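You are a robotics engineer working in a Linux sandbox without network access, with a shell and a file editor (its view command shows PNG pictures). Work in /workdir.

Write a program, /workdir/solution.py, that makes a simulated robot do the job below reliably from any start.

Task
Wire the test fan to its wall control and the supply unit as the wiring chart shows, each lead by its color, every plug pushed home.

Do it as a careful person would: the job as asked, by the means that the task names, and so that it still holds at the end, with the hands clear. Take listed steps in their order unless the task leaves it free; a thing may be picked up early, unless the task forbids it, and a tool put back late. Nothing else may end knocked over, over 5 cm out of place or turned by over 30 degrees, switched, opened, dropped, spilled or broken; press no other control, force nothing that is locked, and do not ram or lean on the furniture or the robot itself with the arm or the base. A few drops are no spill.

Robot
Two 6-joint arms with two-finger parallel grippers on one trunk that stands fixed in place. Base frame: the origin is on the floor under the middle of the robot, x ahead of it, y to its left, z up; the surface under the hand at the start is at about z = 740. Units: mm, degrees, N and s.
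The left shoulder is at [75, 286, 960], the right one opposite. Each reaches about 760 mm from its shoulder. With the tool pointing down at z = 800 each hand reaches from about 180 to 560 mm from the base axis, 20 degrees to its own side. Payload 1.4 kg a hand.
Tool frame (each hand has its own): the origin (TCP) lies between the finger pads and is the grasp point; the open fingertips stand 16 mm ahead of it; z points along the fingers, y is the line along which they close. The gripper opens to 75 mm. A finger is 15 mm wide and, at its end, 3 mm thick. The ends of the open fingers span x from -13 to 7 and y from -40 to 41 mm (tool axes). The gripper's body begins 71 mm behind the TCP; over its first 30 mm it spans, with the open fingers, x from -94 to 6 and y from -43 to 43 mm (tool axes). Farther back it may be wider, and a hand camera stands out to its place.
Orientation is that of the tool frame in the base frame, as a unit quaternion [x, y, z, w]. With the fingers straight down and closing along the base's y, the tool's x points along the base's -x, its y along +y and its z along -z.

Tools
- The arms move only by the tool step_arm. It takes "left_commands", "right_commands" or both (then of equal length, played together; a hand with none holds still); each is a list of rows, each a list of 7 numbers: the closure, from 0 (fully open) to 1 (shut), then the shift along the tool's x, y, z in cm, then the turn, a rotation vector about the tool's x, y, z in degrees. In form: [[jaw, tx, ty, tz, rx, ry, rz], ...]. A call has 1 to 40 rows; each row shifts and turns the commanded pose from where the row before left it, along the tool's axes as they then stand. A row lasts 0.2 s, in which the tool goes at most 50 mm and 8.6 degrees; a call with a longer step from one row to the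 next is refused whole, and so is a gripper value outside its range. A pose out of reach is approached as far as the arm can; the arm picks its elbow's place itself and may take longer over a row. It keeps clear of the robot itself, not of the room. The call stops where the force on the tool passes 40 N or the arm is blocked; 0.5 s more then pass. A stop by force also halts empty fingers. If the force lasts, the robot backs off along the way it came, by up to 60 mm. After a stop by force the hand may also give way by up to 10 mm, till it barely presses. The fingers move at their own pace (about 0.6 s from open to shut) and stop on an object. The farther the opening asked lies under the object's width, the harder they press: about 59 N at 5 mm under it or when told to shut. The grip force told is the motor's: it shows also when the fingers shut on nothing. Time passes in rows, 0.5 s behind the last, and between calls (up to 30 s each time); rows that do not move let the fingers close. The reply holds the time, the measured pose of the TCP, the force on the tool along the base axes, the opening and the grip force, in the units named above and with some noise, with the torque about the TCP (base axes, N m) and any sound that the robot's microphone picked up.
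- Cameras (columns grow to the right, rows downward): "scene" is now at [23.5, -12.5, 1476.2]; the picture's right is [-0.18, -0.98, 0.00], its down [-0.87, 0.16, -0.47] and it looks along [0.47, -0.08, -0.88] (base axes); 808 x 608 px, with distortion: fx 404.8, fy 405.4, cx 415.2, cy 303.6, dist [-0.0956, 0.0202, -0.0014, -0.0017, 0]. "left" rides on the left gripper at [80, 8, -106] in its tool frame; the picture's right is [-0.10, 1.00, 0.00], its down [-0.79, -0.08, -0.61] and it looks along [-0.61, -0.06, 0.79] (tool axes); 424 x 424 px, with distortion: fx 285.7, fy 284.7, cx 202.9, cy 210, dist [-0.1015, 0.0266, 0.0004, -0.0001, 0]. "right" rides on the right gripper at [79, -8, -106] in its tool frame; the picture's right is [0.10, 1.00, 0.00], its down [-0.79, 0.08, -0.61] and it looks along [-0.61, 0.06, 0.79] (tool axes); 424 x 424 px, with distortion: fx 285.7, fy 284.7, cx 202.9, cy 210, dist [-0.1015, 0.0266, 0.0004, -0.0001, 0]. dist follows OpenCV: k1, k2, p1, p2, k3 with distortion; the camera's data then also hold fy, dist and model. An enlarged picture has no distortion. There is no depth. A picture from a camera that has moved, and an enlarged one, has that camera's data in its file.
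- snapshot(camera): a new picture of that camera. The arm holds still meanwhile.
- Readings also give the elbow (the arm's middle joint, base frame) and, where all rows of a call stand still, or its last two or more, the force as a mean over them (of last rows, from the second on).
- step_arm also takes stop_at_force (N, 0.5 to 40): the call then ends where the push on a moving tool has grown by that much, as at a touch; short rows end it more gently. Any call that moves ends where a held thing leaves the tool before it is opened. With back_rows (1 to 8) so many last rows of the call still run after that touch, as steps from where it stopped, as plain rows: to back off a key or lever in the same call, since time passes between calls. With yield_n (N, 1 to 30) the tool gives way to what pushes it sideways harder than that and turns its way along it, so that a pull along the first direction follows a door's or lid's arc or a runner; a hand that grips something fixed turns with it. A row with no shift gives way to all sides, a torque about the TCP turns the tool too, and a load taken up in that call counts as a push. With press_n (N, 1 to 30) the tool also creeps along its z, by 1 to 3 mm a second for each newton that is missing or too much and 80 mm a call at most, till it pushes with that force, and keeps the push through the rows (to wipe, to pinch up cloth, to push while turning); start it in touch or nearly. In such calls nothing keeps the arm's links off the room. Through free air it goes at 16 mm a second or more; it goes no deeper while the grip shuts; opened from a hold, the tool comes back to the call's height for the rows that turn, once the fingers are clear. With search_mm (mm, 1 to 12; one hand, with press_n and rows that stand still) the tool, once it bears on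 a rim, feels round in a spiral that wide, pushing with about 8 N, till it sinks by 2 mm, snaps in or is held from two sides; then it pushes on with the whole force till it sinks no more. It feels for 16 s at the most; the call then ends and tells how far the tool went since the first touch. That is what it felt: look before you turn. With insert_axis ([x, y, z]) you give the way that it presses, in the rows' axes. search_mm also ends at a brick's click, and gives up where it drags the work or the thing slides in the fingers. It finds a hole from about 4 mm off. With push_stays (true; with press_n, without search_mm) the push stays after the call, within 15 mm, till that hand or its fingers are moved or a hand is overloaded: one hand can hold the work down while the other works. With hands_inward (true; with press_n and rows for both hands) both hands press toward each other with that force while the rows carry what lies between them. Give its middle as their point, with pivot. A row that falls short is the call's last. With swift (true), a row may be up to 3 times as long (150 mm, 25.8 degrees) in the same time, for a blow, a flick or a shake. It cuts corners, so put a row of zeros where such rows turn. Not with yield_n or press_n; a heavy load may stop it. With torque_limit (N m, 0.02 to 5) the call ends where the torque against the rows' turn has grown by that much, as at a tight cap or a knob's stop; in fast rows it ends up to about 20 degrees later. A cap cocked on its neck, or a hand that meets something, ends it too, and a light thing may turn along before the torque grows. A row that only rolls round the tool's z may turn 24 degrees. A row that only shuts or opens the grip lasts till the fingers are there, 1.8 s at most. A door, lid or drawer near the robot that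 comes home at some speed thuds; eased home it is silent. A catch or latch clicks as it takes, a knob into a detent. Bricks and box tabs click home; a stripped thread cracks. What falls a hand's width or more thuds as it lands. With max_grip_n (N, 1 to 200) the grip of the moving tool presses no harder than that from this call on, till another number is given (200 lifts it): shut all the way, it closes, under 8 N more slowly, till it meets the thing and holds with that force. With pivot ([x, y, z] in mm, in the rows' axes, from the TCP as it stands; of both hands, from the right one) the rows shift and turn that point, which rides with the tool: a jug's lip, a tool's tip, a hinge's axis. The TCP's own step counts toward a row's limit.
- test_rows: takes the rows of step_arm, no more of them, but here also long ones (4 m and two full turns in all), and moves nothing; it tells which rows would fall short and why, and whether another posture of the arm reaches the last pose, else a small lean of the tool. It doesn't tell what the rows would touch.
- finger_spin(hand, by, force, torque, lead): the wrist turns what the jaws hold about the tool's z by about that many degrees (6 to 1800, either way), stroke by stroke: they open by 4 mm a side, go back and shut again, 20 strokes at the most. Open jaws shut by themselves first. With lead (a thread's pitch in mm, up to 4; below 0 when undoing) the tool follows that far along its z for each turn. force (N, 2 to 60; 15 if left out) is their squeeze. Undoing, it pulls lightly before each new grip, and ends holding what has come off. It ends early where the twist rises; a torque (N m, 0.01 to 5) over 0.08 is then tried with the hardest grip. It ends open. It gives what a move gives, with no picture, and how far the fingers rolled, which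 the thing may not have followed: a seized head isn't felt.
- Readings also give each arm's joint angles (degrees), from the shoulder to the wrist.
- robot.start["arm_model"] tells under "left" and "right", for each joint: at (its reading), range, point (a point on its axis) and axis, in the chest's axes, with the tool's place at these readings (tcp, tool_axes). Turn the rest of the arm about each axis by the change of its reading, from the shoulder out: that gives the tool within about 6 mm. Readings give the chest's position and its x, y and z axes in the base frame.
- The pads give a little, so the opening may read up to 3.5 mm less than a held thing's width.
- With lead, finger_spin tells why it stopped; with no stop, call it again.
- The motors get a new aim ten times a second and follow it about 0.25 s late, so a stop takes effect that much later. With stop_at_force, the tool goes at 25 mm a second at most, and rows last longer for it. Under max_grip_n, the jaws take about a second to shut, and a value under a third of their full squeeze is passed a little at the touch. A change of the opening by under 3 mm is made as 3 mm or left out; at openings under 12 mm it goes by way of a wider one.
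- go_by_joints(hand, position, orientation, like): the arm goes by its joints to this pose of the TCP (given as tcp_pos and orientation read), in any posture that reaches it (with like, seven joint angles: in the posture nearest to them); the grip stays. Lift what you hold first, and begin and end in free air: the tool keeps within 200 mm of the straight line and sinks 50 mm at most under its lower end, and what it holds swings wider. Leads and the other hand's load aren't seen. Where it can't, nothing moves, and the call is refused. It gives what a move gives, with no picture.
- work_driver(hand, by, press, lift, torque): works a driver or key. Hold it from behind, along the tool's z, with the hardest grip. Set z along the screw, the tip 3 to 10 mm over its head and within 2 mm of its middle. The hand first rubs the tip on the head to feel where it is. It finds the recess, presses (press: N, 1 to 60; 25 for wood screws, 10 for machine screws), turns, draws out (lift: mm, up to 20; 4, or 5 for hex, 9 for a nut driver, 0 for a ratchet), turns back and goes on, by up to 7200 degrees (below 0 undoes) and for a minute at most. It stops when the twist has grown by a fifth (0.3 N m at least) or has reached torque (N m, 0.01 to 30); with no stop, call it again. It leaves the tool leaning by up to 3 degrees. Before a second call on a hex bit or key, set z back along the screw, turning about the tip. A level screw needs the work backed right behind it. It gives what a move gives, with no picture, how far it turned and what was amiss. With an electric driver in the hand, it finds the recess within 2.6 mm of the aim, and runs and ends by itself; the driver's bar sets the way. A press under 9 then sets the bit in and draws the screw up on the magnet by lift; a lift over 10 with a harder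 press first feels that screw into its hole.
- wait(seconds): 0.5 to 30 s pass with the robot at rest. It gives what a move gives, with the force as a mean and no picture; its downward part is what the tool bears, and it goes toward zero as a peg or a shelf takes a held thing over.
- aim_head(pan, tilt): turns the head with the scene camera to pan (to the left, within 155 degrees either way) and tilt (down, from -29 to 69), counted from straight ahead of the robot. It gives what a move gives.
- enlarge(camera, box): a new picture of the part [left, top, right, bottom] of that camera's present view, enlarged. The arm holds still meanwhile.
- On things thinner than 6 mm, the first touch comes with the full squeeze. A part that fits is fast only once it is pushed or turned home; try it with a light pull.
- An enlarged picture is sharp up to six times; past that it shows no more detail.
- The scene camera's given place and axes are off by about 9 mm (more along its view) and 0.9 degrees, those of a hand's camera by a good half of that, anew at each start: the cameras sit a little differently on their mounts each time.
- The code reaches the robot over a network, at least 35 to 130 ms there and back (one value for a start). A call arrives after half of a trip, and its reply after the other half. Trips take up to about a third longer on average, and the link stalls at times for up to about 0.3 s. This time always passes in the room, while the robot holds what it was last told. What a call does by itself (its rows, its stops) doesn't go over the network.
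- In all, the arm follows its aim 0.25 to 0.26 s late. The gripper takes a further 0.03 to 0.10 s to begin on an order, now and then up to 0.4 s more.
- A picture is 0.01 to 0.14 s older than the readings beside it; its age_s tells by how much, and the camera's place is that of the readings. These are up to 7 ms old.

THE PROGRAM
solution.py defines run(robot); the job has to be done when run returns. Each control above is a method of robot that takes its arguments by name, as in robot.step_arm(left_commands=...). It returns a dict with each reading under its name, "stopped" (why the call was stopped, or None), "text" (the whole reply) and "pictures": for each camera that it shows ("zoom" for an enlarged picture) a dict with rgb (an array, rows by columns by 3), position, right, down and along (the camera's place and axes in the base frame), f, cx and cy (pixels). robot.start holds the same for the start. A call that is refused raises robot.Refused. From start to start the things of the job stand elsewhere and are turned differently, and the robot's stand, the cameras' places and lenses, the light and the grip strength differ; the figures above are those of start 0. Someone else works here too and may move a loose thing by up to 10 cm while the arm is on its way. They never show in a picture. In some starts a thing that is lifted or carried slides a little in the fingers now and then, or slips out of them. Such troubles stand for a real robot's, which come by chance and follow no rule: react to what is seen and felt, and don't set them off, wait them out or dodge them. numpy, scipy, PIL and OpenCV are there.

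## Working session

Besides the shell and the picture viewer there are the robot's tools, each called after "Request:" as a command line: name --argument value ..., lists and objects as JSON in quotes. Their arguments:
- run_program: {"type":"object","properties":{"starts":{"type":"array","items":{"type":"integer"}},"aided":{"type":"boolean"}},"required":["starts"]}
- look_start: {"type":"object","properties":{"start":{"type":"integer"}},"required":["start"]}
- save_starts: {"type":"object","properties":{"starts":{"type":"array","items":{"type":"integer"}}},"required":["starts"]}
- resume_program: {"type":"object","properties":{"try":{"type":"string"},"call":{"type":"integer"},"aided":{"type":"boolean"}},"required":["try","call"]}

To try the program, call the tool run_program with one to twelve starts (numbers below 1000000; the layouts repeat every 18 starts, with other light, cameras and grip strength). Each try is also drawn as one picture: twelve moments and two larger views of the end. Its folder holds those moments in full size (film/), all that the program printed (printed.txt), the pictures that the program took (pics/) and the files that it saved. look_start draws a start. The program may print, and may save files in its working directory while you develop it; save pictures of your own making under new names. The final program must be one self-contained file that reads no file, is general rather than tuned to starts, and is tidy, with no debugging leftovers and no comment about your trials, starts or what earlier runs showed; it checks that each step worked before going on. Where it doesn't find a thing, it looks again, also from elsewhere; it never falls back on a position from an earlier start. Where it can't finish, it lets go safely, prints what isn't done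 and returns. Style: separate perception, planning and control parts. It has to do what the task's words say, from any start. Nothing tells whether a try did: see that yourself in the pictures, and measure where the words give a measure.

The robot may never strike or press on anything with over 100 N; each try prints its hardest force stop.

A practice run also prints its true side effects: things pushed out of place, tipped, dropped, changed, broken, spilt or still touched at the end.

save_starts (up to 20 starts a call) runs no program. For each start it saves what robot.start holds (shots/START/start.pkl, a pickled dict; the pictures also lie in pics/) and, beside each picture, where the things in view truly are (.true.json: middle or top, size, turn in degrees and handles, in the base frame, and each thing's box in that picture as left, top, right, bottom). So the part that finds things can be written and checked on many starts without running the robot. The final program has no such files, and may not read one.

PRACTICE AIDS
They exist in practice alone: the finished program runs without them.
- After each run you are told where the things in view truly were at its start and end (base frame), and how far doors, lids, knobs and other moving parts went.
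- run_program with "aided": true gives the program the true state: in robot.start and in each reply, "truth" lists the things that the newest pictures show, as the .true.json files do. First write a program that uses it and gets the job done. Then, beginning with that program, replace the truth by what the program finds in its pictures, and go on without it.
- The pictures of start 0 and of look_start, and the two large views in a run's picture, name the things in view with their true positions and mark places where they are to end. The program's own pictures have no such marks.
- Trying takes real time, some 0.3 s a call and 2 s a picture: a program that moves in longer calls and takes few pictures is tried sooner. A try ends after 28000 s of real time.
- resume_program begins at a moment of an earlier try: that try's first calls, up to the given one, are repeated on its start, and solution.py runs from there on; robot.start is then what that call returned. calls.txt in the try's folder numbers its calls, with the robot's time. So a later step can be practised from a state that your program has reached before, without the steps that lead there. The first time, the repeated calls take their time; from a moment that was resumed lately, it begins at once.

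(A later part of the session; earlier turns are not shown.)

Request:
run_program --starts '[91,109,94,112,95,81,84,78,88,72,64,75]' --aided true

```text
start 91: the program ran to its end; ended at 1127 s after 1007 calls; force stops 0; side effects: wi red lead a on the floor; wi red lead b on the floor; picture: runs/020_start91/film.png
truly, at the start (base frame, mm): green test lead middle [292.0, -128.0, 742.0]; green lead plug middle [264.0, 201.0, 746.0], turned -173.0 degrees; green lead plug middle [320.0, -458.0, 746.0], turned -170.0 degrees; white test lead middle [338.0, -72.0, 742.0]; white lead plug middle [315.0, 218.0, 746.0], turned -24.0 degrees; white lead plug middle [364.0, -362.0, 746.0], turned -168.0 degrees; red test lead middle [361.0, 69.0, 743.0]; red lead plug middle [449.0, 284.0, 746.0], turned 175.0 degrees; red lead plug middle [193.0, -78.0, 717.0], turned 9.0 degrees; black test lead middle [366.0, -203.0, 746.0]; black lead plug middle [256.0, -35.0, 752.0], turned -175.0 degrees; black lead plug middle [479.0, -369.0, 746.0], turned 34.0 degrees; blue test lead middle [435.0, -24.0, 744.0]; blue lead plug middle [365.0, 163.0, 746.0], turned -159.0 degrees; blue lead plug middle [462.0, -221.0, 746.0], turned 1.0 degrees; wiring chart middle [672.0, -13.0, 873.0], turned -91.0 degrees
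truly, at the end (base frame, mm): green test lead middle [371.0, -42.0, 757.0]; green lead plug middle [483.0, 185.0, 785.0], turned 90.0 degrees; green lead plug middle [483.0, -285.0, 785.0], turned 89.0 degrees; white test lead middle [378.0, -15.0, 756.0]; white lead plug middle [483.0, 145.0, 785.0], turned -92.0 degrees; white lead plug middle [483.0, -205.0, 785.0], turned -88.0 degrees; black test lead middle [384.0, 41.0, 766.0]; black lead plug middle [483.0, 105.0, 785.0], turned 91.0 degrees; black lead plug middle [483.0, 15.0, 785.0], turned 88.0 degrees; blue test lead middle [400.0, -78.0, 769.0]; blue lead plug middle [483.0, -65.0, 785.0], turned -90.0 degrees; blue lead plug middle [483.0, -165.0, 785.0], turned -91.0 degrees

start 109: the program ran to its end; ended at 1458 s after 1429 calls; force stops 4, the hardest at 40 N; side effects: none; picture: runs/020_start109/film.png
truly, at the start (base frame, mm): green test lead middle [292.0, -128.0, 742.0]; green lead plug middle [264.0, 202.0, 746.0], turned -173.0 degrees; green lead plug middle [320.0, -458.0, 746.0], turned -170.0 degrees; white test lead middle [338.0, -72.0, 742.0]; white lead plug middle [314.0, 218.0, 746.0], turned -24.0 degrees; white lead plug middle [365.0, -362.0, 746.0], turned -168.0 degrees; red test lead middle [361.0, 69.0, 743.0]; red lead plug middle [449.0, 284.0, 746.0], turned 175.0 degrees; red lead plug middle [194.0, -78.0, 717.0], turned 9.0 degrees; black test lead middle [366.0, -203.0, 746.0]; black lead plug middle [256.0, -35.0, 752.0], turned -175.0 degrees; black lead plug middle [480.0, -369.0, 746.0], turned 34.0 degrees; blue test lead middle [435.0, -24.0, 744.0]; blue lead plug middle [365.0, 163.0, 746.0], turned -159.0 degrees;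 blue lead plug middle [463.0, -221.0, 746.0], turned 1.0 degrees; wiring chart middle [672.0, -12.0, 873.0], turned -91.0 degrees
truly, at the end (base frame, mm): green test lead middle [363.0, -48.0, 758.0]; green lead plug middle [483.0, 185.0, 785.0], turned -88.0 degrees; green lead plug middle [483.0, -285.0, 785.0], turned -91.0 degrees; white test lead middle [383.0, 7.0, 763.0]; white lead plug middle [483.0, 145.0, 785.0], turned -93.0 degrees; white lead plug middle [483.0, -205.0, 785.0], turned -90.0 degrees; red test lead middle [388.0, -105.0, 759.0]; red lead plug middle [483.0, -25.0, 785.0], turned 93.0 degrees; red lead plug middle [478.0, -245.0, 785.0], turned -83.0 degrees; black test lead middle [417.0, 22.0, 778.0]; black lead plug middle [483.0, 105.0, 785.0], turned -90.0 degrees; black lead plug middle [483.0, 15.0, 785.0], turned 90.0 degrees; blue test lead middle [378.0, -114.0, 763.0]; blue lead plug middle [483.0, -65.0, 785.0], turned -89.0 degrees; blue lead plug middle [483.0, -165.0, 785.0], turned -90.0 degrees

start 94: the program ran to its end; ended at 927 s after 952 calls; force stops 0; side effects: none; picture: runs/020_start94/film.png
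truly, at the start (base frame, mm): green test lead middle [376.0, -298.0, 742.0]; green lead plug middle [623.0, -77.0, 746.0], turned -49.0 degrees; white test lead middle [457.0, -198.0, 744.0]; white lead plug middle [684.0, -18.0, 746.0], turned 127.0 degrees; white lead plug middle [218.0, -361.0, 746.0], turned -53.0 degrees; red test lead middle [358.0, -235.0, 745.0]; red lead plug middle [545.0, -87.0, 746.0], turned -61.0 degrees; red lead plug middle [206.0, -419.0, 746.0], turned 143.0 degrees; black test lead middle [360.0, -379.0, 743.0]; black lead plug middle [537.0, -288.0, 746.0], turned -67.0 degrees; black lead plug middle [201.0, -499.0, 746.0], turned 126.0 degrees; blue test lead middle [501.0, -285.0, 743.0]; blue lead plug middle [643.0, -145.0, 746.0], turned 143.0 degrees; blue lead plug middle [369.0, -434.0, 746.0], turned -147.0 degrees
truly, at the end (base frame, mm): green test lead middle [397.0, -274.0, 755.0]; green lead plug middle [649.0, -175.0, 785.0], turned -140.0 degrees; green lead plug middle [317.0, -508.0, 785.0], turned -134.0 degrees; white test lead middle [403.0, -262.0, 764.0]; white lead plug middle [621.0, -204.0, 785.0], turned 145.0 degrees; white lead plug middle [373.0, -451.0, 785.0], turned -135.0 degrees; red test lead middle [344.0, -318.0, 765.0]; red lead plug middle [500.0, -324.0, 785.0], turned -132.0 degrees; red lead plug middle [345.0, -479.0, 785.0], turned -142.0 degrees; black test lead middle [470.0, -230.0, 767.0]; black lead plug middle [592.0, -232.0, 785.0], turned 46.0 degrees; black lead plug middle [529.0, -296.0, 785.0], turned 46.0 degrees; blue test lead middle [368.0, -320.0, 766.0]; blue lead plug middle [472.0, -352.0, 785.0], turned 43.0 degrees; blue lead plug middle [401.0, -423.0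, 785.0], turned 47.0 degrees

start 112: the program ran to its end; ended at 827 s after 810 calls; force stops 0; side effects: none; picture: runs/020_start112/film.png
truly, at the start (base frame, mm): green test lead middle [376.0, -298.0, 742.0]; green lead plug middle [623.0, -77.0, 746.0], turned -49.0 degrees; white test lead middle [457.0, -198.0, 744.0]; white lead plug middle [684.0, -18.0, 746.0], turned 127.0 degrees; white lead plug middle [218.0, -361.0, 746.0], turned -53.0 degrees; red test lead middle [358.0, -235.0, 745.0]; red lead plug middle [545.0, -87.0, 746.0], turned -61.0 degrees; red lead plug middle [206.0, -419.0, 746.0], turned 143.0 degrees; black test lead middle [360.0, -379.0, 743.0]; black lead plug middle [537.0, -288.0, 746.0], turned -67.0 degrees; black lead plug middle [201.0, -499.0, 746.0], turned 126.0 degrees; blue test lead middle [501.0, -285.0, 743.0]; blue lead plug middle [643.0, -145.0, 746.0], turned 143.0 degrees; blue lead plug middle [369.0, -434.0, 746.0], turned -147.0 degrees; wiring chart middle [693.0, -452.0, 873.0], turned -149.0 degrees
truly, at the end (base frame, mm): green test lead middle [398.0, -256.0, 756.0]; green lead plug middle [649.0, -175.0, 785.0], turned -137.0 degrees; green lead plug middle [317.0, -508.0, 785.0], turned -134.0 degrees; white test lead middle [407.0, -249.0, 762.0]; white lead plug middle [621.0, -204.0, 785.0], turned 47.0 degrees; white lead plug middle [373.0, -451.0, 785.0], turned -134.0 degrees; red test lead middle [345.0, -317.0, 765.0]; red lead plug middle [500.0, -324.0, 785.0], turned 44.0 degrees; red lead plug middle [345.0, -479.0, 785.0], turned 46.0 degrees; black test lead middle [476.0, -224.0, 768.0]; black lead plug middle [529.0, -295.0, 785.0],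 turned -140.0 degrees; black lead plug middle [592.0, -232.0, 785.0], turned -132.0 degrees; blue test lead middle [389.0, -299.0, 767.0]; blue lead plug middle [472.0, -352.0, 785.0], turned -132.0 degrees; blue lead plug middle [402.0, -423.0, 785.0], turned 46.0 degrees

start 95: the program ran to its end; ended at 1760 s after 1748 calls; force stops 4, the hardest at 40 N; side effects: none; picture: runs/020_start95/film.png
truly, at the start (base frame, mm): green test lead middle [413.0, 7.0, 742.0]; green lead plug middle [399.0, 335.0, 746.0], turned -179.0 degrees; green lead plug middle [438.0, -320.0, 746.0], turned -177.0 degrees; white test lead middle [367.0, 9.0, 742.0]; white lead plug middle [364.0, 300.0, 746.0], turned -160.0 degrees; white lead plug middle [372.0, -282.0, 746.0], turned -177.0 degrees; red test lead middle [422.0, 73.0, 746.0]; red lead plug middle [464.0, 311.0, 746.0], turned -7.0 degrees; red lead plug middle [393.0, -166.0, 746.0], turned 178.0 degrees; black test lead middle [473.0, -99.0, 743.0]; black lead plug middle [398.0, 87.0, 746.0], turned 78.0 degrees; black lead plug middle [530.0, -291.0, 746.0], turned 11.0 degrees; blue test lead middle [510.0, 118.0, 743.0]; blue lead plug middle [496.0, 319.0, 746.0], turned -168.0 degrees; blue lead plug middle [523.0, -82.0, 746.0], turned -2.0 degrees
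truly, at the end (base frame, mm): green test lead middle [401.0, -7.0, 754.0]; green lead plug middle [515.0, 176.0, 753.0], turned 2.0 degrees; green lead plug middle [533.0, -235.0, 785.0], turned 89.0 degrees; white test lead middle [408.0, 18.0, 760.0]; white lead plug middle [533.0, 196.0, 784.0], turned -92.0 degrees; white lead plug middle [533.0, -155.0, 785.0], turned -90.0 degrees; red test lead middle [422.0, -73.0, 760.0]; red lead plug middle [533.0, 25.0, 785.0], turned 90.0 degrees; red lead plug middle [533.0, -195.0, 785.0], turned -86.0 degrees; black test lead middle [394.0, -11.0, 757.0]; black lead plug middle [379.0, 133.0, 746.0], turned 164.0 degrees; black lead plug middle [452.0, 31.0, 750.0], turned 149.0 degrees; blue test lead middle [430.0, -63.0, 760.0]; blue lead plug middle [533.0, -115.0, 785.0], turned -90.0 degrees; blue lead plug middle [533.0, -15.0, 785.0], turned -90.0 degrees

start 81: the program ran to its end; ended at 1111 s after 971 calls; force stops 1, the hardest at 40 N; side effects: none; picture: runs/020_start81/film.png
truly, at the start (base frame, mm): green test lead middle [371.0, -153.0, 743.0]; green lead plug middle [438.0, 161.0, 746.0], turned 7.0 degrees; green lead plug middle [330.0, -475.0, 746.0], turned -179.0 degrees; white test lead middle [389.0, -99.0, 742.0]; white lead plug middle [371.0, 190.0, 746.0], turned -163.0 degrees; white lead plug middle [409.0, -388.0, 746.0], turned -174.0 degrees; red test lead middle [511.0, 16.0, 743.0]; red lead plug middle [474.0, 254.0, 746.0], turned 7.0 degrees; red lead plug middle [536.0, -224.0, 746.0], turned -173.0 degrees; black test lead middle [494.0, -220.0, 743.0]; black lead plug middle [449.0, -24.0, 746.0], turned -163.0 degrees; black lead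 plug middle [539.0, -416.0, 746.0], turned 9.0 degrees; blue test lead middle [487.0, -153.0, 746.0]; blue lead plug middle [384.0, 8.0, 747.0], turned -139.0 degrees; blue lead plug middle [513.0, -347.0, 746.0], turned 6.0 degrees
truly, at the end (base frame, mm): green test lead middle [411.0, -100.0, 759.0]; green lead plug middle [533.0, 135.0, 785.0], turned -90.0 degrees; green lead plug middle [533.0, -334.0, 785.0], turned 90.0 degrees; white test lead middle [410.0, -80.0, 757.0]; white lead plug middle [533.0, 95.0, 785.0], turned -91.0 degrees; white lead plug middle [533.0, -255.0, 785.0], turned -89.0 degrees; red test lead middle [430.0, -154.0, 762.0]; red lead plug middle [533.0, -75.0, 785.0], turned 90.0 degrees; red lead plug middle [533.0, -295.0, 785.0], turned 91.0 degrees; black test lead middle [446.0, -24.0, 770.0]; black lead plug middle [533.0, -35.0, 785.0], turned 91.0 degrees; black lead plug middle [533.0, 55.0, 785.0], turned 91.0 degrees; blue test lead middle [429.0, -158.0, 765.0]; blue lead plug middle [533.0, -115.0, 785.0], turned -90.0 degrees; blue lead plug middle [533.0, -215.0, 785.0], turned -90.0 degrees

start 84: the program ran to its end; ended at 731 s after 730 calls; force stops 0; side effects: none; picture: runs/020_start84/film.png
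truly, at the start (base frame, mm): green test lead middle [278.0, -57.0, 742.0]; green lead plug middle [284.0, 274.0, 746.0], turned -179.0 degrees; green lead plug middle [273.0, -388.0, 746.0], turned -178.0 degrees; white test lead middle [312.0, 56.0, 742.0]; white lead plug middle [331.0, 347.0, 746.0], turned -165.0 degrees; white lead plug middle [293.0, -234.0, 746.0], turned 179.0 degrees; red test lead middle [381.0, 101.0, 743.0]; red lead plug middle [411.0, 340.0, 746.0], turned -11.0 degrees; red lead plug middle [352.0, -138.0, 746.0], turned 179.0 degrees; black test lead middle [472.0, 54.0, 743.0]; black lead plug middle [478.0, 254.0, 746.0], turned -7.0 degrees; black lead plug middle [466.0, -147.0, 746.0], turned -7.0 degrees; blue test lead middle [428.0, -27.0, 743.0]; blue lead plug middle [412.0, 174.0, 746.0], turned -168.0 degrees; blue lead plug middle [443.0, -227.0, 746.0], turned -1.0 degrees; wiring chart middle [692.0, -16.0, 873.0], turned -80.0 degrees
truly, at the end (base frame, mm): green test lead middle [357.0, 4.0, 759.0]; green lead plug middle [483.0, 235.0, 785.0], turned -90.0 degrees; green lead plug middle [483.0, -235.0, 785.0], turned 88.0 degrees; white test lead middle [358.0, 18.0, 760.0]; white lead plug middle [483.0, 195.0, 785.0], turned 91.0 degrees; white lead plug middle [483.0, -155.0, 785.0], turned 89.0 degrees; red test lead middle [367.0, -77.0, 761.0]; red lead plug middle [483.0, 25.0, 785.0], turned -92.0 degrees; red lead plug middle [483.0, -195.0, 785.0], turned -90.0 degrees; black test lead middle [380.0, 102.0, 763.0]; black lead plug middle [483.0, 155.0, 785.0], turned 91.0 degrees; black lead plug middle [483.0, 65.0, 785.0], turned 90.0 degrees; blue test lead middle [378.0, -71.0, 765.0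]; blue lead plug middle [483.0, -15.0, 785.0], turned 91.0 degrees; blue lead plug middle [483.0, -115.0, 785.0], turned 89.0 degrees

start 78: the program ran to its end; ended at 920 s after 885 calls; force stops 0; side effects: none; picture: runs/020_start78/film.png
truly, at the start (base frame, mm): green test lead middle [328.0, -42.0, 742.0]; green lead plug middle [283.0, 286.0, 746.0], turned -170.0 degrees; green lead plug middle [372.0, -370.0, 746.0], turned -169.0 degrees; white test lead middle [420.0, 36.0, 743.0]; white lead plug middle [389.0, 321.0, 746.0], turned 1.0 degrees; white lead plug middle [476.0, -247.0, 746.0], turned -179.0 degrees; red test lead middle [382.0, 18.0, 744.0]; red lead plug middle [354.0, 250.0, 746.0], turned -1.0 degrees; black test lead middle [449.0, -26.0, 743.0]; black lead plug middle [479.0, 171.0, 746.0], turned -3.0 degrees; black lead plug middle [415.0, -221.0, 746.0], turned -7.0 degrees; blue test lead middle [433.0, 183.0, 745.0]; blue lead plug middle [471.0, 379.0, 746.0], turned 174.0 degrees; blue lead plug middle [352.0, 1.0, 746.0], turned -26.0 degrees; wiring chart middle [686.0, 5.0, 873.0], turned -86.0 degrees
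truly, at the end (base frame, mm): green test lead middle [360.0, 43.0, 758.0]; green lead plug middle [483.0, 285.0, 785.0], turned 91.0 degrees; green lead plug middle [483.0, -185.0, 785.0], turned 90.0 degrees; white test lead middle [371.0, 46.0, 758.0]; white lead plug middle [483.0, 245.0, 785.0], turned 90.0 degrees; white lead plug middle [483.0, -105.0, 785.0], turned 88.0 degrees; red test lead middle [381.0, -9.0, 762.0]; red lead plug middle [483.0, 75.0, 785.0], turned 90.0 degrees; red lead plug middle [483.0, -145.0, 785.0], turned 68.0 degrees; black test lead middle [394.0, 119.0, 766.0]; black lead plug middle [483.0, 205.0, 785.0], turned -90.0 degrees; black lead plug middle [483.0, 115.0, 785.0], turned -90.0 degrees; blue test lead middle [396.0, 31.0, 766.0]; blue lead plug middle [483.0, 35.0, 785.0], turned -91.0 degrees; blue lead plug middle [483.0, -65.0, 785.0], turned -87.0 degrees

start 88: the program ran to its end; ended at 818 s after 806 calls; force stops 2, the hardest at 40 N; side effects: none; picture: runs/020_start88/film.png
truly, at the start (base frame, mm): green test lead middle [355.0, 8.0, 742.0]; green lead plug middle [310.0, 336.0, 746.0], turned -170.0 degrees; green lead plug middle [400.0, -320.0, 746.0], turned -169.0 degrees; white test lead middle [396.0, -45.0, 742.0]; white lead plug middle [355.0, 243.0, 746.0], turned -151.0 degrees; white lead plug middle [438.0, -333.0, 746.0], turned -169.0 degrees; red test lead middle [446.0, -21.0, 743.0]; red lead plug middle [400.0, 215.0, 746.0], turned 6.0 degrees; black test lead middle [495.0, -87.0, 743.0]; black lead plug middle [433.0, 104.0, 746.0], turned 10.0 degrees; black lead plug middle [555.0, -279.0, 746.0], turned 15.0 degrees; blue test lead middle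 [499.0, 161.0, 743.0]; blue lead plug middle [480.0, 360.0, 746.0], turned -156.0 degrees; blue lead plug middle [574.0, -16.0, 749.0], turned -66.0 degrees
truly, at the end (base frame, mm): green test lead middle [409.0, 45.0, 758.0]; green lead plug middle [533.0, 285.0, 785.0], turned 91.0 degrees; green lead plug middle [533.0, -185.0, 785.0], turned 90.0 degrees; white test lead middle [411.0, 63.0, 758.0]; white lead plug middle [533.0, 245.0, 785.0], turned 90.0 degrees; white lead plug middle [533.0, -105.0, 785.0], turned -89.0 degrees; red test lead middle [421.0, -20.0, 761.0]; red lead plug middle [533.0, 75.0, 785.0], turned -93.0 degrees; red lead plug middle [533.0, -145.0, 785.0], turned -90.0 degrees; black test lead middle [431.0, 147.0, 771.0]; black lead plug middle [533.0, 205.0, 785.0], turned -89.0 degrees; black lead plug middle [533.0, 115.0, 785.0], turned 91.0 degrees; blue test lead middle [442.0, 26.0, 765.0]; blue lead plug middle [533.0, 35.0, 785.0], turned -91.0 degrees; blue lead plug middle [533.0, -65.0, 785.0], turned 90.0 degrees

start 72: the program ran to its end; ended at 759 s after 803 calls; force stops 0; side effects: none; picture: runs/020_start72/film.png
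truly, at the start (base frame, mm): green test lead middle [273.0, -79.0, 742.0]; green lead plug middle [279.0, 252.0, 746.0], turned -179.0 degrees; green lead plug middle [270.0, -410.0, 746.0], turned -176.0 degrees; white test lead middle [352.0, -181.0, 742.0]; white lead plug middle [319.0, 108.0, 746.0], turned -6.0 degrees; white lead plug middle [390.0, -470.0, 746.0], turned -171.0 degrees; red test lead middle [342.0, -12.0, 743.0]; red lead plug middle [344.0, 226.0, 746.0], turned 2.0 degrees; red lead plug middle [280.0, -238.0, 746.0], turned 149.0 degrees; black test lead middle [402.0, -228.0, 743.0]; black lead plug middle [395.0, -28.0, 746.0], turned -16.0 degrees; black lead plug middle [426.0, -427.0, 746.0], turned -1.0 degrees; blue test lead middle [412.0, -52.0, 744.0]; blue lead plug middle [434.0, 142.0, 746.0], turned -174.0 degrees; blue lead plug middle [311.0, -217.0, 746.0], turned -29.0 degrees; wiring chart middle [698.0, -150.0, 873.0], turned -89.0 degrees
truly, at the end (base frame, mm): green test lead middle [357.0, -99.0, 759.0]; green lead plug middle [483.0, 135.0, 785.0], turned -94.0 degrees; green lead plug middle [483.0, -335.0, 785.0], turned 89.0 degrees; white test lead middle [358.0, -89.0, 761.0]; white lead plug middle [483.0, 95.0, 785.0], turned -90.0 degrees; white lead plug middle [483.0, -255.0, 785.0], turned -89.0 degrees; red test lead middle [368.0, -179.0, 761.0]; red lead plug middle [483.0, -75.0, 785.0], turned 91.0 degrees; red lead plug middle [483.0, -295.0, 785.0], turned 72.0 degrees; black test lead middle [380.0, -5.0, 763.0]; black lead plug middle [483.0, 55.0, 785.0], turned 91.0 degrees; black lead plug middle [483.0, -35.0, 785.0], turned -89.0 degrees; blue test lead middle [377.0, -161.0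, 762.0]; blue lead plug middle [483.0, -115.0, 785.0], turned -104.0 degrees; blue lead plug middle [483.0, -215.0, 785.0], turned -88.0 degrees

start 64: the program ran to its end; ended at 994 s after 962 calls; force stops 3, the hardest at 40 N; side effects: none; picture: runs/020_start64/film.png
truly, at the start (base frame, mm): green test lead middle [355.0, 46.0, 742.0]; green lead plug middle [382.0, 376.0, 746.0], turned 177.0 degrees; green lead plug middle [328.0, -284.0, 746.0], turned -177.0 degrees; white test lead middle [404.0, -109.0, 743.0]; white lead plug middle [351.0, 175.0, 746.0], turned -180.0 degrees; white lead plug middle [452.0, -394.0, 746.0], turned 3.0 degrees; red test lead middle [432.0, 9.0, 743.0]; red lead plug middle [439.0, 248.0, 746.0], turned -12.0 degrees; red lead plug middle [385.0, -223.0, 746.0], turned 159.0 degrees; black test lead middle [497.0, -72.0, 743.0]; black lead plug middle [515.0, 128.0, 746.0], turned -10.0 degrees; black lead plug middle [480.0, -272.0, 746.0], turned -10.0 degrees; blue test lead middle [490.0, 96.0, 743.0]; blue lead plug middle [521.0, 295.0, 746.0], turned 179.0 degrees; blue lead plug middle [457.0, -102.0, 746.0], turned -16.0 degrees; wiring chart middle [722.0, -70.0, 873.0], turned -90.0 degrees
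truly, at the end (base frame, mm): green test lead middle [408.0, 2.0, 760.0]; green lead plug middle [533.0, 235.0, 785.0], turned 90.0 degrees; green lead plug middle [533.0, -235.0, 785.0], turned 89.0 degrees; white test lead middle [418.0, -4.0, 760.0]; white lead plug middle [533.0, 195.0, 785.0], turned -91.0 degrees; white lead plug middle [533.0, -155.0, 785.0], turned -89.0 degrees; red test lead middle [424.0, -58.0, 761.0]; red lead plug middle [533.0, 25.0, 785.0], turned -91.0 degrees; red lead plug middle [533.0, -195.0, 785.0], turned -89.0 degrees; black test lead middle [431.0, 95.0, 762.0]; black lead plug middle [533.0, 155.0, 785.0], turned 90.0 degrees; black lead plug middle [533.0, 65.0, 785.0], turned 90.0 degrees; blue test lead middle [427.0, -56.0, 764.0]; blue lead plug middle [533.0, -15.0, 785.0], turned -93.0 degrees; blue lead plug middle [533.0, -115.0, 785.0], turned -88.0 degrees

start 75: the program ran to its end; ended at 804 s after 753 calls; force stops 1, the hardest at 40 N; side effects: none; picture: runs/020_start75/film.png
truly, at the start (base frame, mm): green test lead middle [324.0, 12.0, 742.0]; green lead plug middle [264.0, 333.0, 746.0], turned -171.0 degrees; green lead plug middle [388.0, -309.0, 746.0], turned -167.0 degrees; white test lead middle [317.0, 52.0, 743.0]; white lead plug middle [318.0, 342.0, 746.0], turned -180.0 degrees; white lead plug middle [303.0, -238.0, 746.0], turned -2.0 degrees; red test lead middle [358.0, 78.0, 743.0]; red lead plug middle [354.0, 316.0, 746.0], turned 179.0 degrees; red lead plug middle [335.0, -159.0, 746.0], turned -7.0 degrees; black test lead middle [427.0, -25.0, 743.0]; black lead plug middle [388.0, 172.0, 746.0], turned 6.0 degrees; black lead plug middle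 [467.0, -222.0, 746.0], turned 5.0 degrees; blue test lead middle [457.0, 81.0, 743.0]; blue lead plug middle [427.0, 279.0, 746.0], turned -164.0 degrees; blue lead plug middle [486.0, -118.0, 746.0], turned 2.0 degrees; wiring chart middle [680.0, 141.0, 873.0], turned -96.0 degrees
truly, at the end (base frame, mm): green test lead middle [358.0, 44.0, 759.0]; green lead plug middle [483.0, 285.0, 785.0], turned 91.0 degrees; green lead plug middle [483.0, -185.0, 785.0], turned 89.0 degrees; white test lead middle [359.0, 72.0, 760.0]; white lead plug middle [483.0, 245.0, 785.0], turned 90.0 degrees; white lead plug middle [483.0, -105.0, 785.0], turned 90.0 degrees; red test lead middle [368.0, -30.0, 765.0]; red lead plug middle [483.0, 75.0, 785.0], turned 89.0 degrees; red lead plug middle [483.0, -145.0, 785.0], turned -88.0 degrees; black test lead middle [407.0, 104.0, 769.0]; black lead plug middle [483.0, 205.0, 785.0], turned 91.0 degrees; black lead plug middle [483.0, 115.0, 785.0], turned -88.0 degrees; blue test lead middle [392.0, 15.0, 766.0]; blue lead plug middle [483.0, -65.0, 785.0], turned 90.0 degrees; blue lead plug middle [483.0, 35.0, 785.0], turned 89.0 degrees
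```

```bash
cd /workdir && python3 sm.py 020 | cut -c1-1900
```

```text
## 020_start64 | 0/31 l6 15N 20N ok | 1/93 l5 20N 22N ok | 2/155 ~l-black | 3/184 r3 20N 22N ok | 4/247 l2 20N 22N ok | 5/325 ~r-red | 6/352 l8 18N <left force on the tool passed its limit at 40 N (the reading> ok | 7/418 ~l-red | 8/447 r4 24N ok | 9/528 r7 <plug doesn't snap in> <right force on the tool passed its limit at 40 N (the readin> NOT 9.1 | 10/671 [{7: 5.5}]Hl7 18N <left force on the tool passed its limit at 40 N (the reading> ok | 11/706 ~r-white | 12/734 r1 20N 22N ok | 13/808 l0 22N ok | 14/873 ~r-green | 15/900 r9 20N 22N ok <All ten plugs are home>
## 020_start72 | 0/31 ~r-blue | 1/60 l5 22N ok | 2/123 l6 15N 20N ok | 3/192 r3 22N ok | 4/275 r2 18N 22N ok | 5/336 ~r-red | 6/364 r4 22N ok | 7/426 ~r-red | 8/455 r8 15N 20N ok | 9/514 r7 22N ok | 10/587 r1 20N 22N ok | 11/656 r0 22N ok | 12/740 r9 12N 17N ok <All ten plugs are home>
## 020_start75 | 0/31 ~l-blue | 1/60 l5 20N 22N ok | 2/125 l6 15N 20N ok | 3/183 ~r-black | 4/210 r3 15N 20N ok | 5/272 r2 18N <right force on the tool passed its limit at 40 N (the readin> ok | 6/342 l8 15N 20N ok | 7/411 r4 15N 20N ok | 8/471 l1 18N 22N ok | 9/538 l7 15N 20N ok | 10/600 r9 18N 22N ok | 11/661 ~l-green | 12/691 l0 22N ok <All ten plugs are home>
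## 020_start78 | 0/31 ~l-blue | 1/60 l5 15N 20N ok | 2/122 ~r-blue | 3/150 ~r-blue | 4/179 l6 15N 20N ok | 5/232 ~r-black <right held thing left the tool> | 6/260 l3 20N 22N ok | 7/328 l2 20N 22N ok | 8/400 ~r-red | 9/429 l8 12N 17N ok | 10/484 r4 12N 17N ok | 11/537 ~r-white | 12/565 l7 15N 20N ok | 13/624 l1 15N 20N ok | 14/693 r9 12N 17N ok | 15/775 l0 NOT 14.4 | 16/849 [{0: 0.5}]Hl0 NOT 13.7 <All ten plugs are home>
## 020_start81 | 0/31 [black:362p?]~l-blue | 1/57 l6 12N <left force on the tool passed its limit at 40 N (the reading> ok | 2/116 r5 <fingers don't get down beside the blue plug> | 3/160 ~l-blue | 4/188 r5 15N 20N ok | 5/256 ~r-black | 6/283 r3 22N ok | 7/352 r2 15N 20N ok | 8/411 ~l-red | 9/441 r4 20N 22N ok | 10/510 ~l-red <fingers missed the red lead> | 11/532 ~r-red | 12/563 ~r-red | 13/592 r8 20N 22N ok | 14/664 r1 15N 20N ok | 15/743 r7 18N 22N ok | 16/806 ~l-green | 17/835 r0 12N 17N ok | 18/902 r9 18N 22N ok <All ten plugs are home>
## 020_start84 | 0/31 r5 18N 22N ok | 1/90 r6 15N 20N ok | 2/148 ~l-black | 3/177 l3 18N 22N ok | 4/237 l2 15N 20N ok | 5/292 l4 15N 20N ok | 6/352 ~r-red | 7/379 l8 15N 20N ok | 8/436 l1 20N 22N ok | 9/498 l7 20N 22N ok | 10/588 r0 12N 17N ok | 11/646 ~r-green | 12/673 r9 15N 20N ok <All ten plugs are home>
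## 020_start88 | 0/31 ~l-blue | 1/59 l5 15N 20N ok | 2/125 l6 22N ok | 3/189 ~r-black | 4/218 r3 15N 20N ok | 5/287 ~r-black <fingers missed the black lead> | 6/309 r2 18N <right force on the tool passed its limit at 40 N (the readin> ok | 7/378 r8 15N 20N ok | 8/438 r4 18N <right force on the tool passed its limit at 40 N (the readin> ok | 9/498 r7 18N 22N ok | 10/556 ~l-white | 11/586 l1 22N ok | 12/653 r9 15N 20N ok | 13/707 ~l-green | 14/737 l0 24N ok <All ten plugs are home>
## 020_start91 | 0/31 [red:406p?]~r-black | 1/60 [red:402p?]~r-black | 2/88 [red:402p?]r3 15N 20N ok | 3/146 [red:266p?]~r-red | 4/172 [red:175p?]~l-red | 5/201 [red:210p?]~l-red | 6/230 [red:205p?]r9 18N 22N ok | 7/305 [red:205p?]r1 12N 17N ok | 8/361 [red:205p?]~l-red | 9/390 [no-red]~l-blue | 10/418 [no-red]l5 20N 22N ok | 11/481 [no-red]~l-blue | 12/509 [no-red]~r-blue <fingers missed the blue lead> | 13/530 [no-red]~l-blue | 14/561 [no-red]~r-blue | 15/591 [no-red]l6 15N 20N ok | 16/650 [no-red]~l-black | 17/678 [black:247S? no-red]~l-black | 18/706 [no-red]~l-black | 19/734 [no-red]r2 22N ok | 20/810 [no-red]~r-white | 21/838 [no-red]~r-white | 22/866 [no-red]l7 15N 20N ok | 23/921 [no-red]l0 18N 22N ok <Giving up: no way shows to get at the remaining plugs>
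## 020_start94 | 0/22 ~r-blue | 1/49 r5 22N ok | 2/112 ~r-blue | 3/139 r6 18N 22N ok | 4/209 ~r-black | 5/238 r3 15N 20N ok | 6/301 ~r-black | 7/328 [red:442p?]r2 20N 22N ok | 8/399 [red:442p?]~r-red | 9/426 r4 15N 20N ok | 10/486 r8 20N 22N ok | 11/544 ~r-white <right out of reach> | 12/575 ~r-white | 13/602 r1 20N 22N ok | 14/663 ~r-white | 15/692 ~r-white | 16/720 r7 18N 22N ok | 17/790 r9 18N 22N ok | 18/866 ~r-green | 19/894 r0 18N 22N ok <All ten plugs are home>
## 020_start95 | 0/31 [black:362p?]~r-blue | 1/59 [black:362p?]l5 <left force on the tool passed its limit at 40 N (the reading> NOT 14.0 | 2/135 [black:362p?]~r-blue | 3/163 [black:362p?]r5 18N 22N ok | 4/237 [black:362p?]~r-blue | 5/269 [black:362p?]r6 18N 22N ok | 6/329 [black:362p?]~r-black | 7/359 [black:362p?]r3 24N ok | 8/424 ~l-black <UNSEEN> | 9/436 ~r-black | 10/465 r3 <no plug shows between the fingers> | 11/503 r2 <no plug shows between the fingers> | 12/522 l3 <UNSEEN> | 13/533 l2 <UNSEEN> | 14/544 l4 <left arm was blocked (hand on something outside)> <left arm was blocked (hand on something outside)> NOT -23.3 | 15/647 ~l-red | 16/674 l4 <pin doesn't reach the socket> NOT 11.4 | 17/801 r8 15N 20N ok | 18/870 ~r-red | 19/897 r4 <right force on the tool passed its limit at 40 N (the readin> NOT 1.5 | 20/981 ~l-red <UNSEEN> | 21/993 ~l-red <UNSEEN> | 22/1005 r4 <right force on the tool passed its limit at 40 N (the readin> NOT 12.3 | 23/1107 [{4: 2.5}]Hr4 15N 20N ok | 24/1137 ~l-white | 25/1166 r7 15N 20N ok | 26/1221 r1 20N <right force on the tool passed its limit at 40 N (the readin> ok | 27/1296 r9 20N 22N ok | 28/1367 l0 <pin doesn't reach the socket> <pin doesn't reach the socket> <pin doesn't reach the socket> <green plug doesn't go into its socket> | 29/1580 l0 <pin doesn't reach the socket>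 NOT 11.5 | 30/1701 ~l-green <UNSEEN> | 31/1713 ~l-green <UNSEEN> | 32/1725 ~l-green <UNSEEN> | 33/1737 ~l-green <UNSEEN>
## 020_start109 | 0/31 [red:406p?]~r-black | 1/59 [red:402p?]~l-black | 2/84 [red:402p?]~r-red | 3/113 l4 20N 22N ok | 4/172 ~l-red | 5/199 l8 <left force on the tool passed its limit at 40 N (the reading> NOT 4.9 | 6/282 [{8: 4.0}]Hr8 <right force on the tool passed its limit at 40 N (the readin> NOT 8.1 | 7/330 [{8: 4.0}]Hr8 <right arm was blocked> NOT 11.3 | 8/373 [{8: 3.5}]Hl8 <left force on the tool passed its limit at 40 N (the reading> NOT -2.9 | 9/418 [{8: 4.5}]Hr8 <right force on the tool passed its limit at 40 N (the readin> NOT 7.5 | 10/462 [{8: 6.0}]Hr8 <right arm was blocked> NOT 8.7 | 11/505 [{8: 5.0}]~l-blue | 12/533 [{8: 5.0}]l6 20N 22N ok | 13/604 [{8: 5.0}]r5 12N 17N ok | 14/659 [{8: 5.0}]~r-black | 15/687 [black:143p?{8: 6.0}]~r-black | 16/715 [{8: 5.0}]r3 20N 22N ok | 17/789 [{8: 5.0}]~r-black | 18/818 [{8: 5.0}]r2 <no plug shows between the fingers> | 19/857 [{8: 5.0}]r2 <fingers don't get down beside the black plug> | 20/898 [{8: 5.0}]r2 <fingers don't get down beside the black plug> | 21/937 [{8: 5.0}]r1 15N 20N ok | 22/995 [{8: 5.0}]r7 22N ok | 23/1072 [{8: 5.0}]~l-green | 24/1099 [{8: 5.0}]r9 15N 20N ok | 25/1160 [{8: 5.0}]r0 22N ok | 26/1225 [{8: 5.0}]~l-black | 27/1252 [{8: 5.0}]r2 <right out of reach> <right arm was blocked> NOT 5.1 | 28/1338 [{8: 5.0}]l2 15N 20N ok <Giving up: no way shows to get at the remaining plugs>
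## 020_start112 | 0/22 ~r-blue | 1/50 r6 22N ok | 2/121 r5 18N 22N ok | 3/191 ~r-black | 4/218 r3 12N 17N ok | 5/274 r2 15N 20N ok | 6/337 ~r-red | 7/365 r4 12N 17N ok | 8/418 r8 18N 22N ok | 9/477 ~r-white <right out of reach> | 10/507 r7 18N 22N ok | 11/567 ~r-white | 12/594 r1 12N 17N ok | 13/649 r9 20N 22N ok | 14/709 ~r-green | 15/738 r0 22N ok <All ten plugs are home>
```

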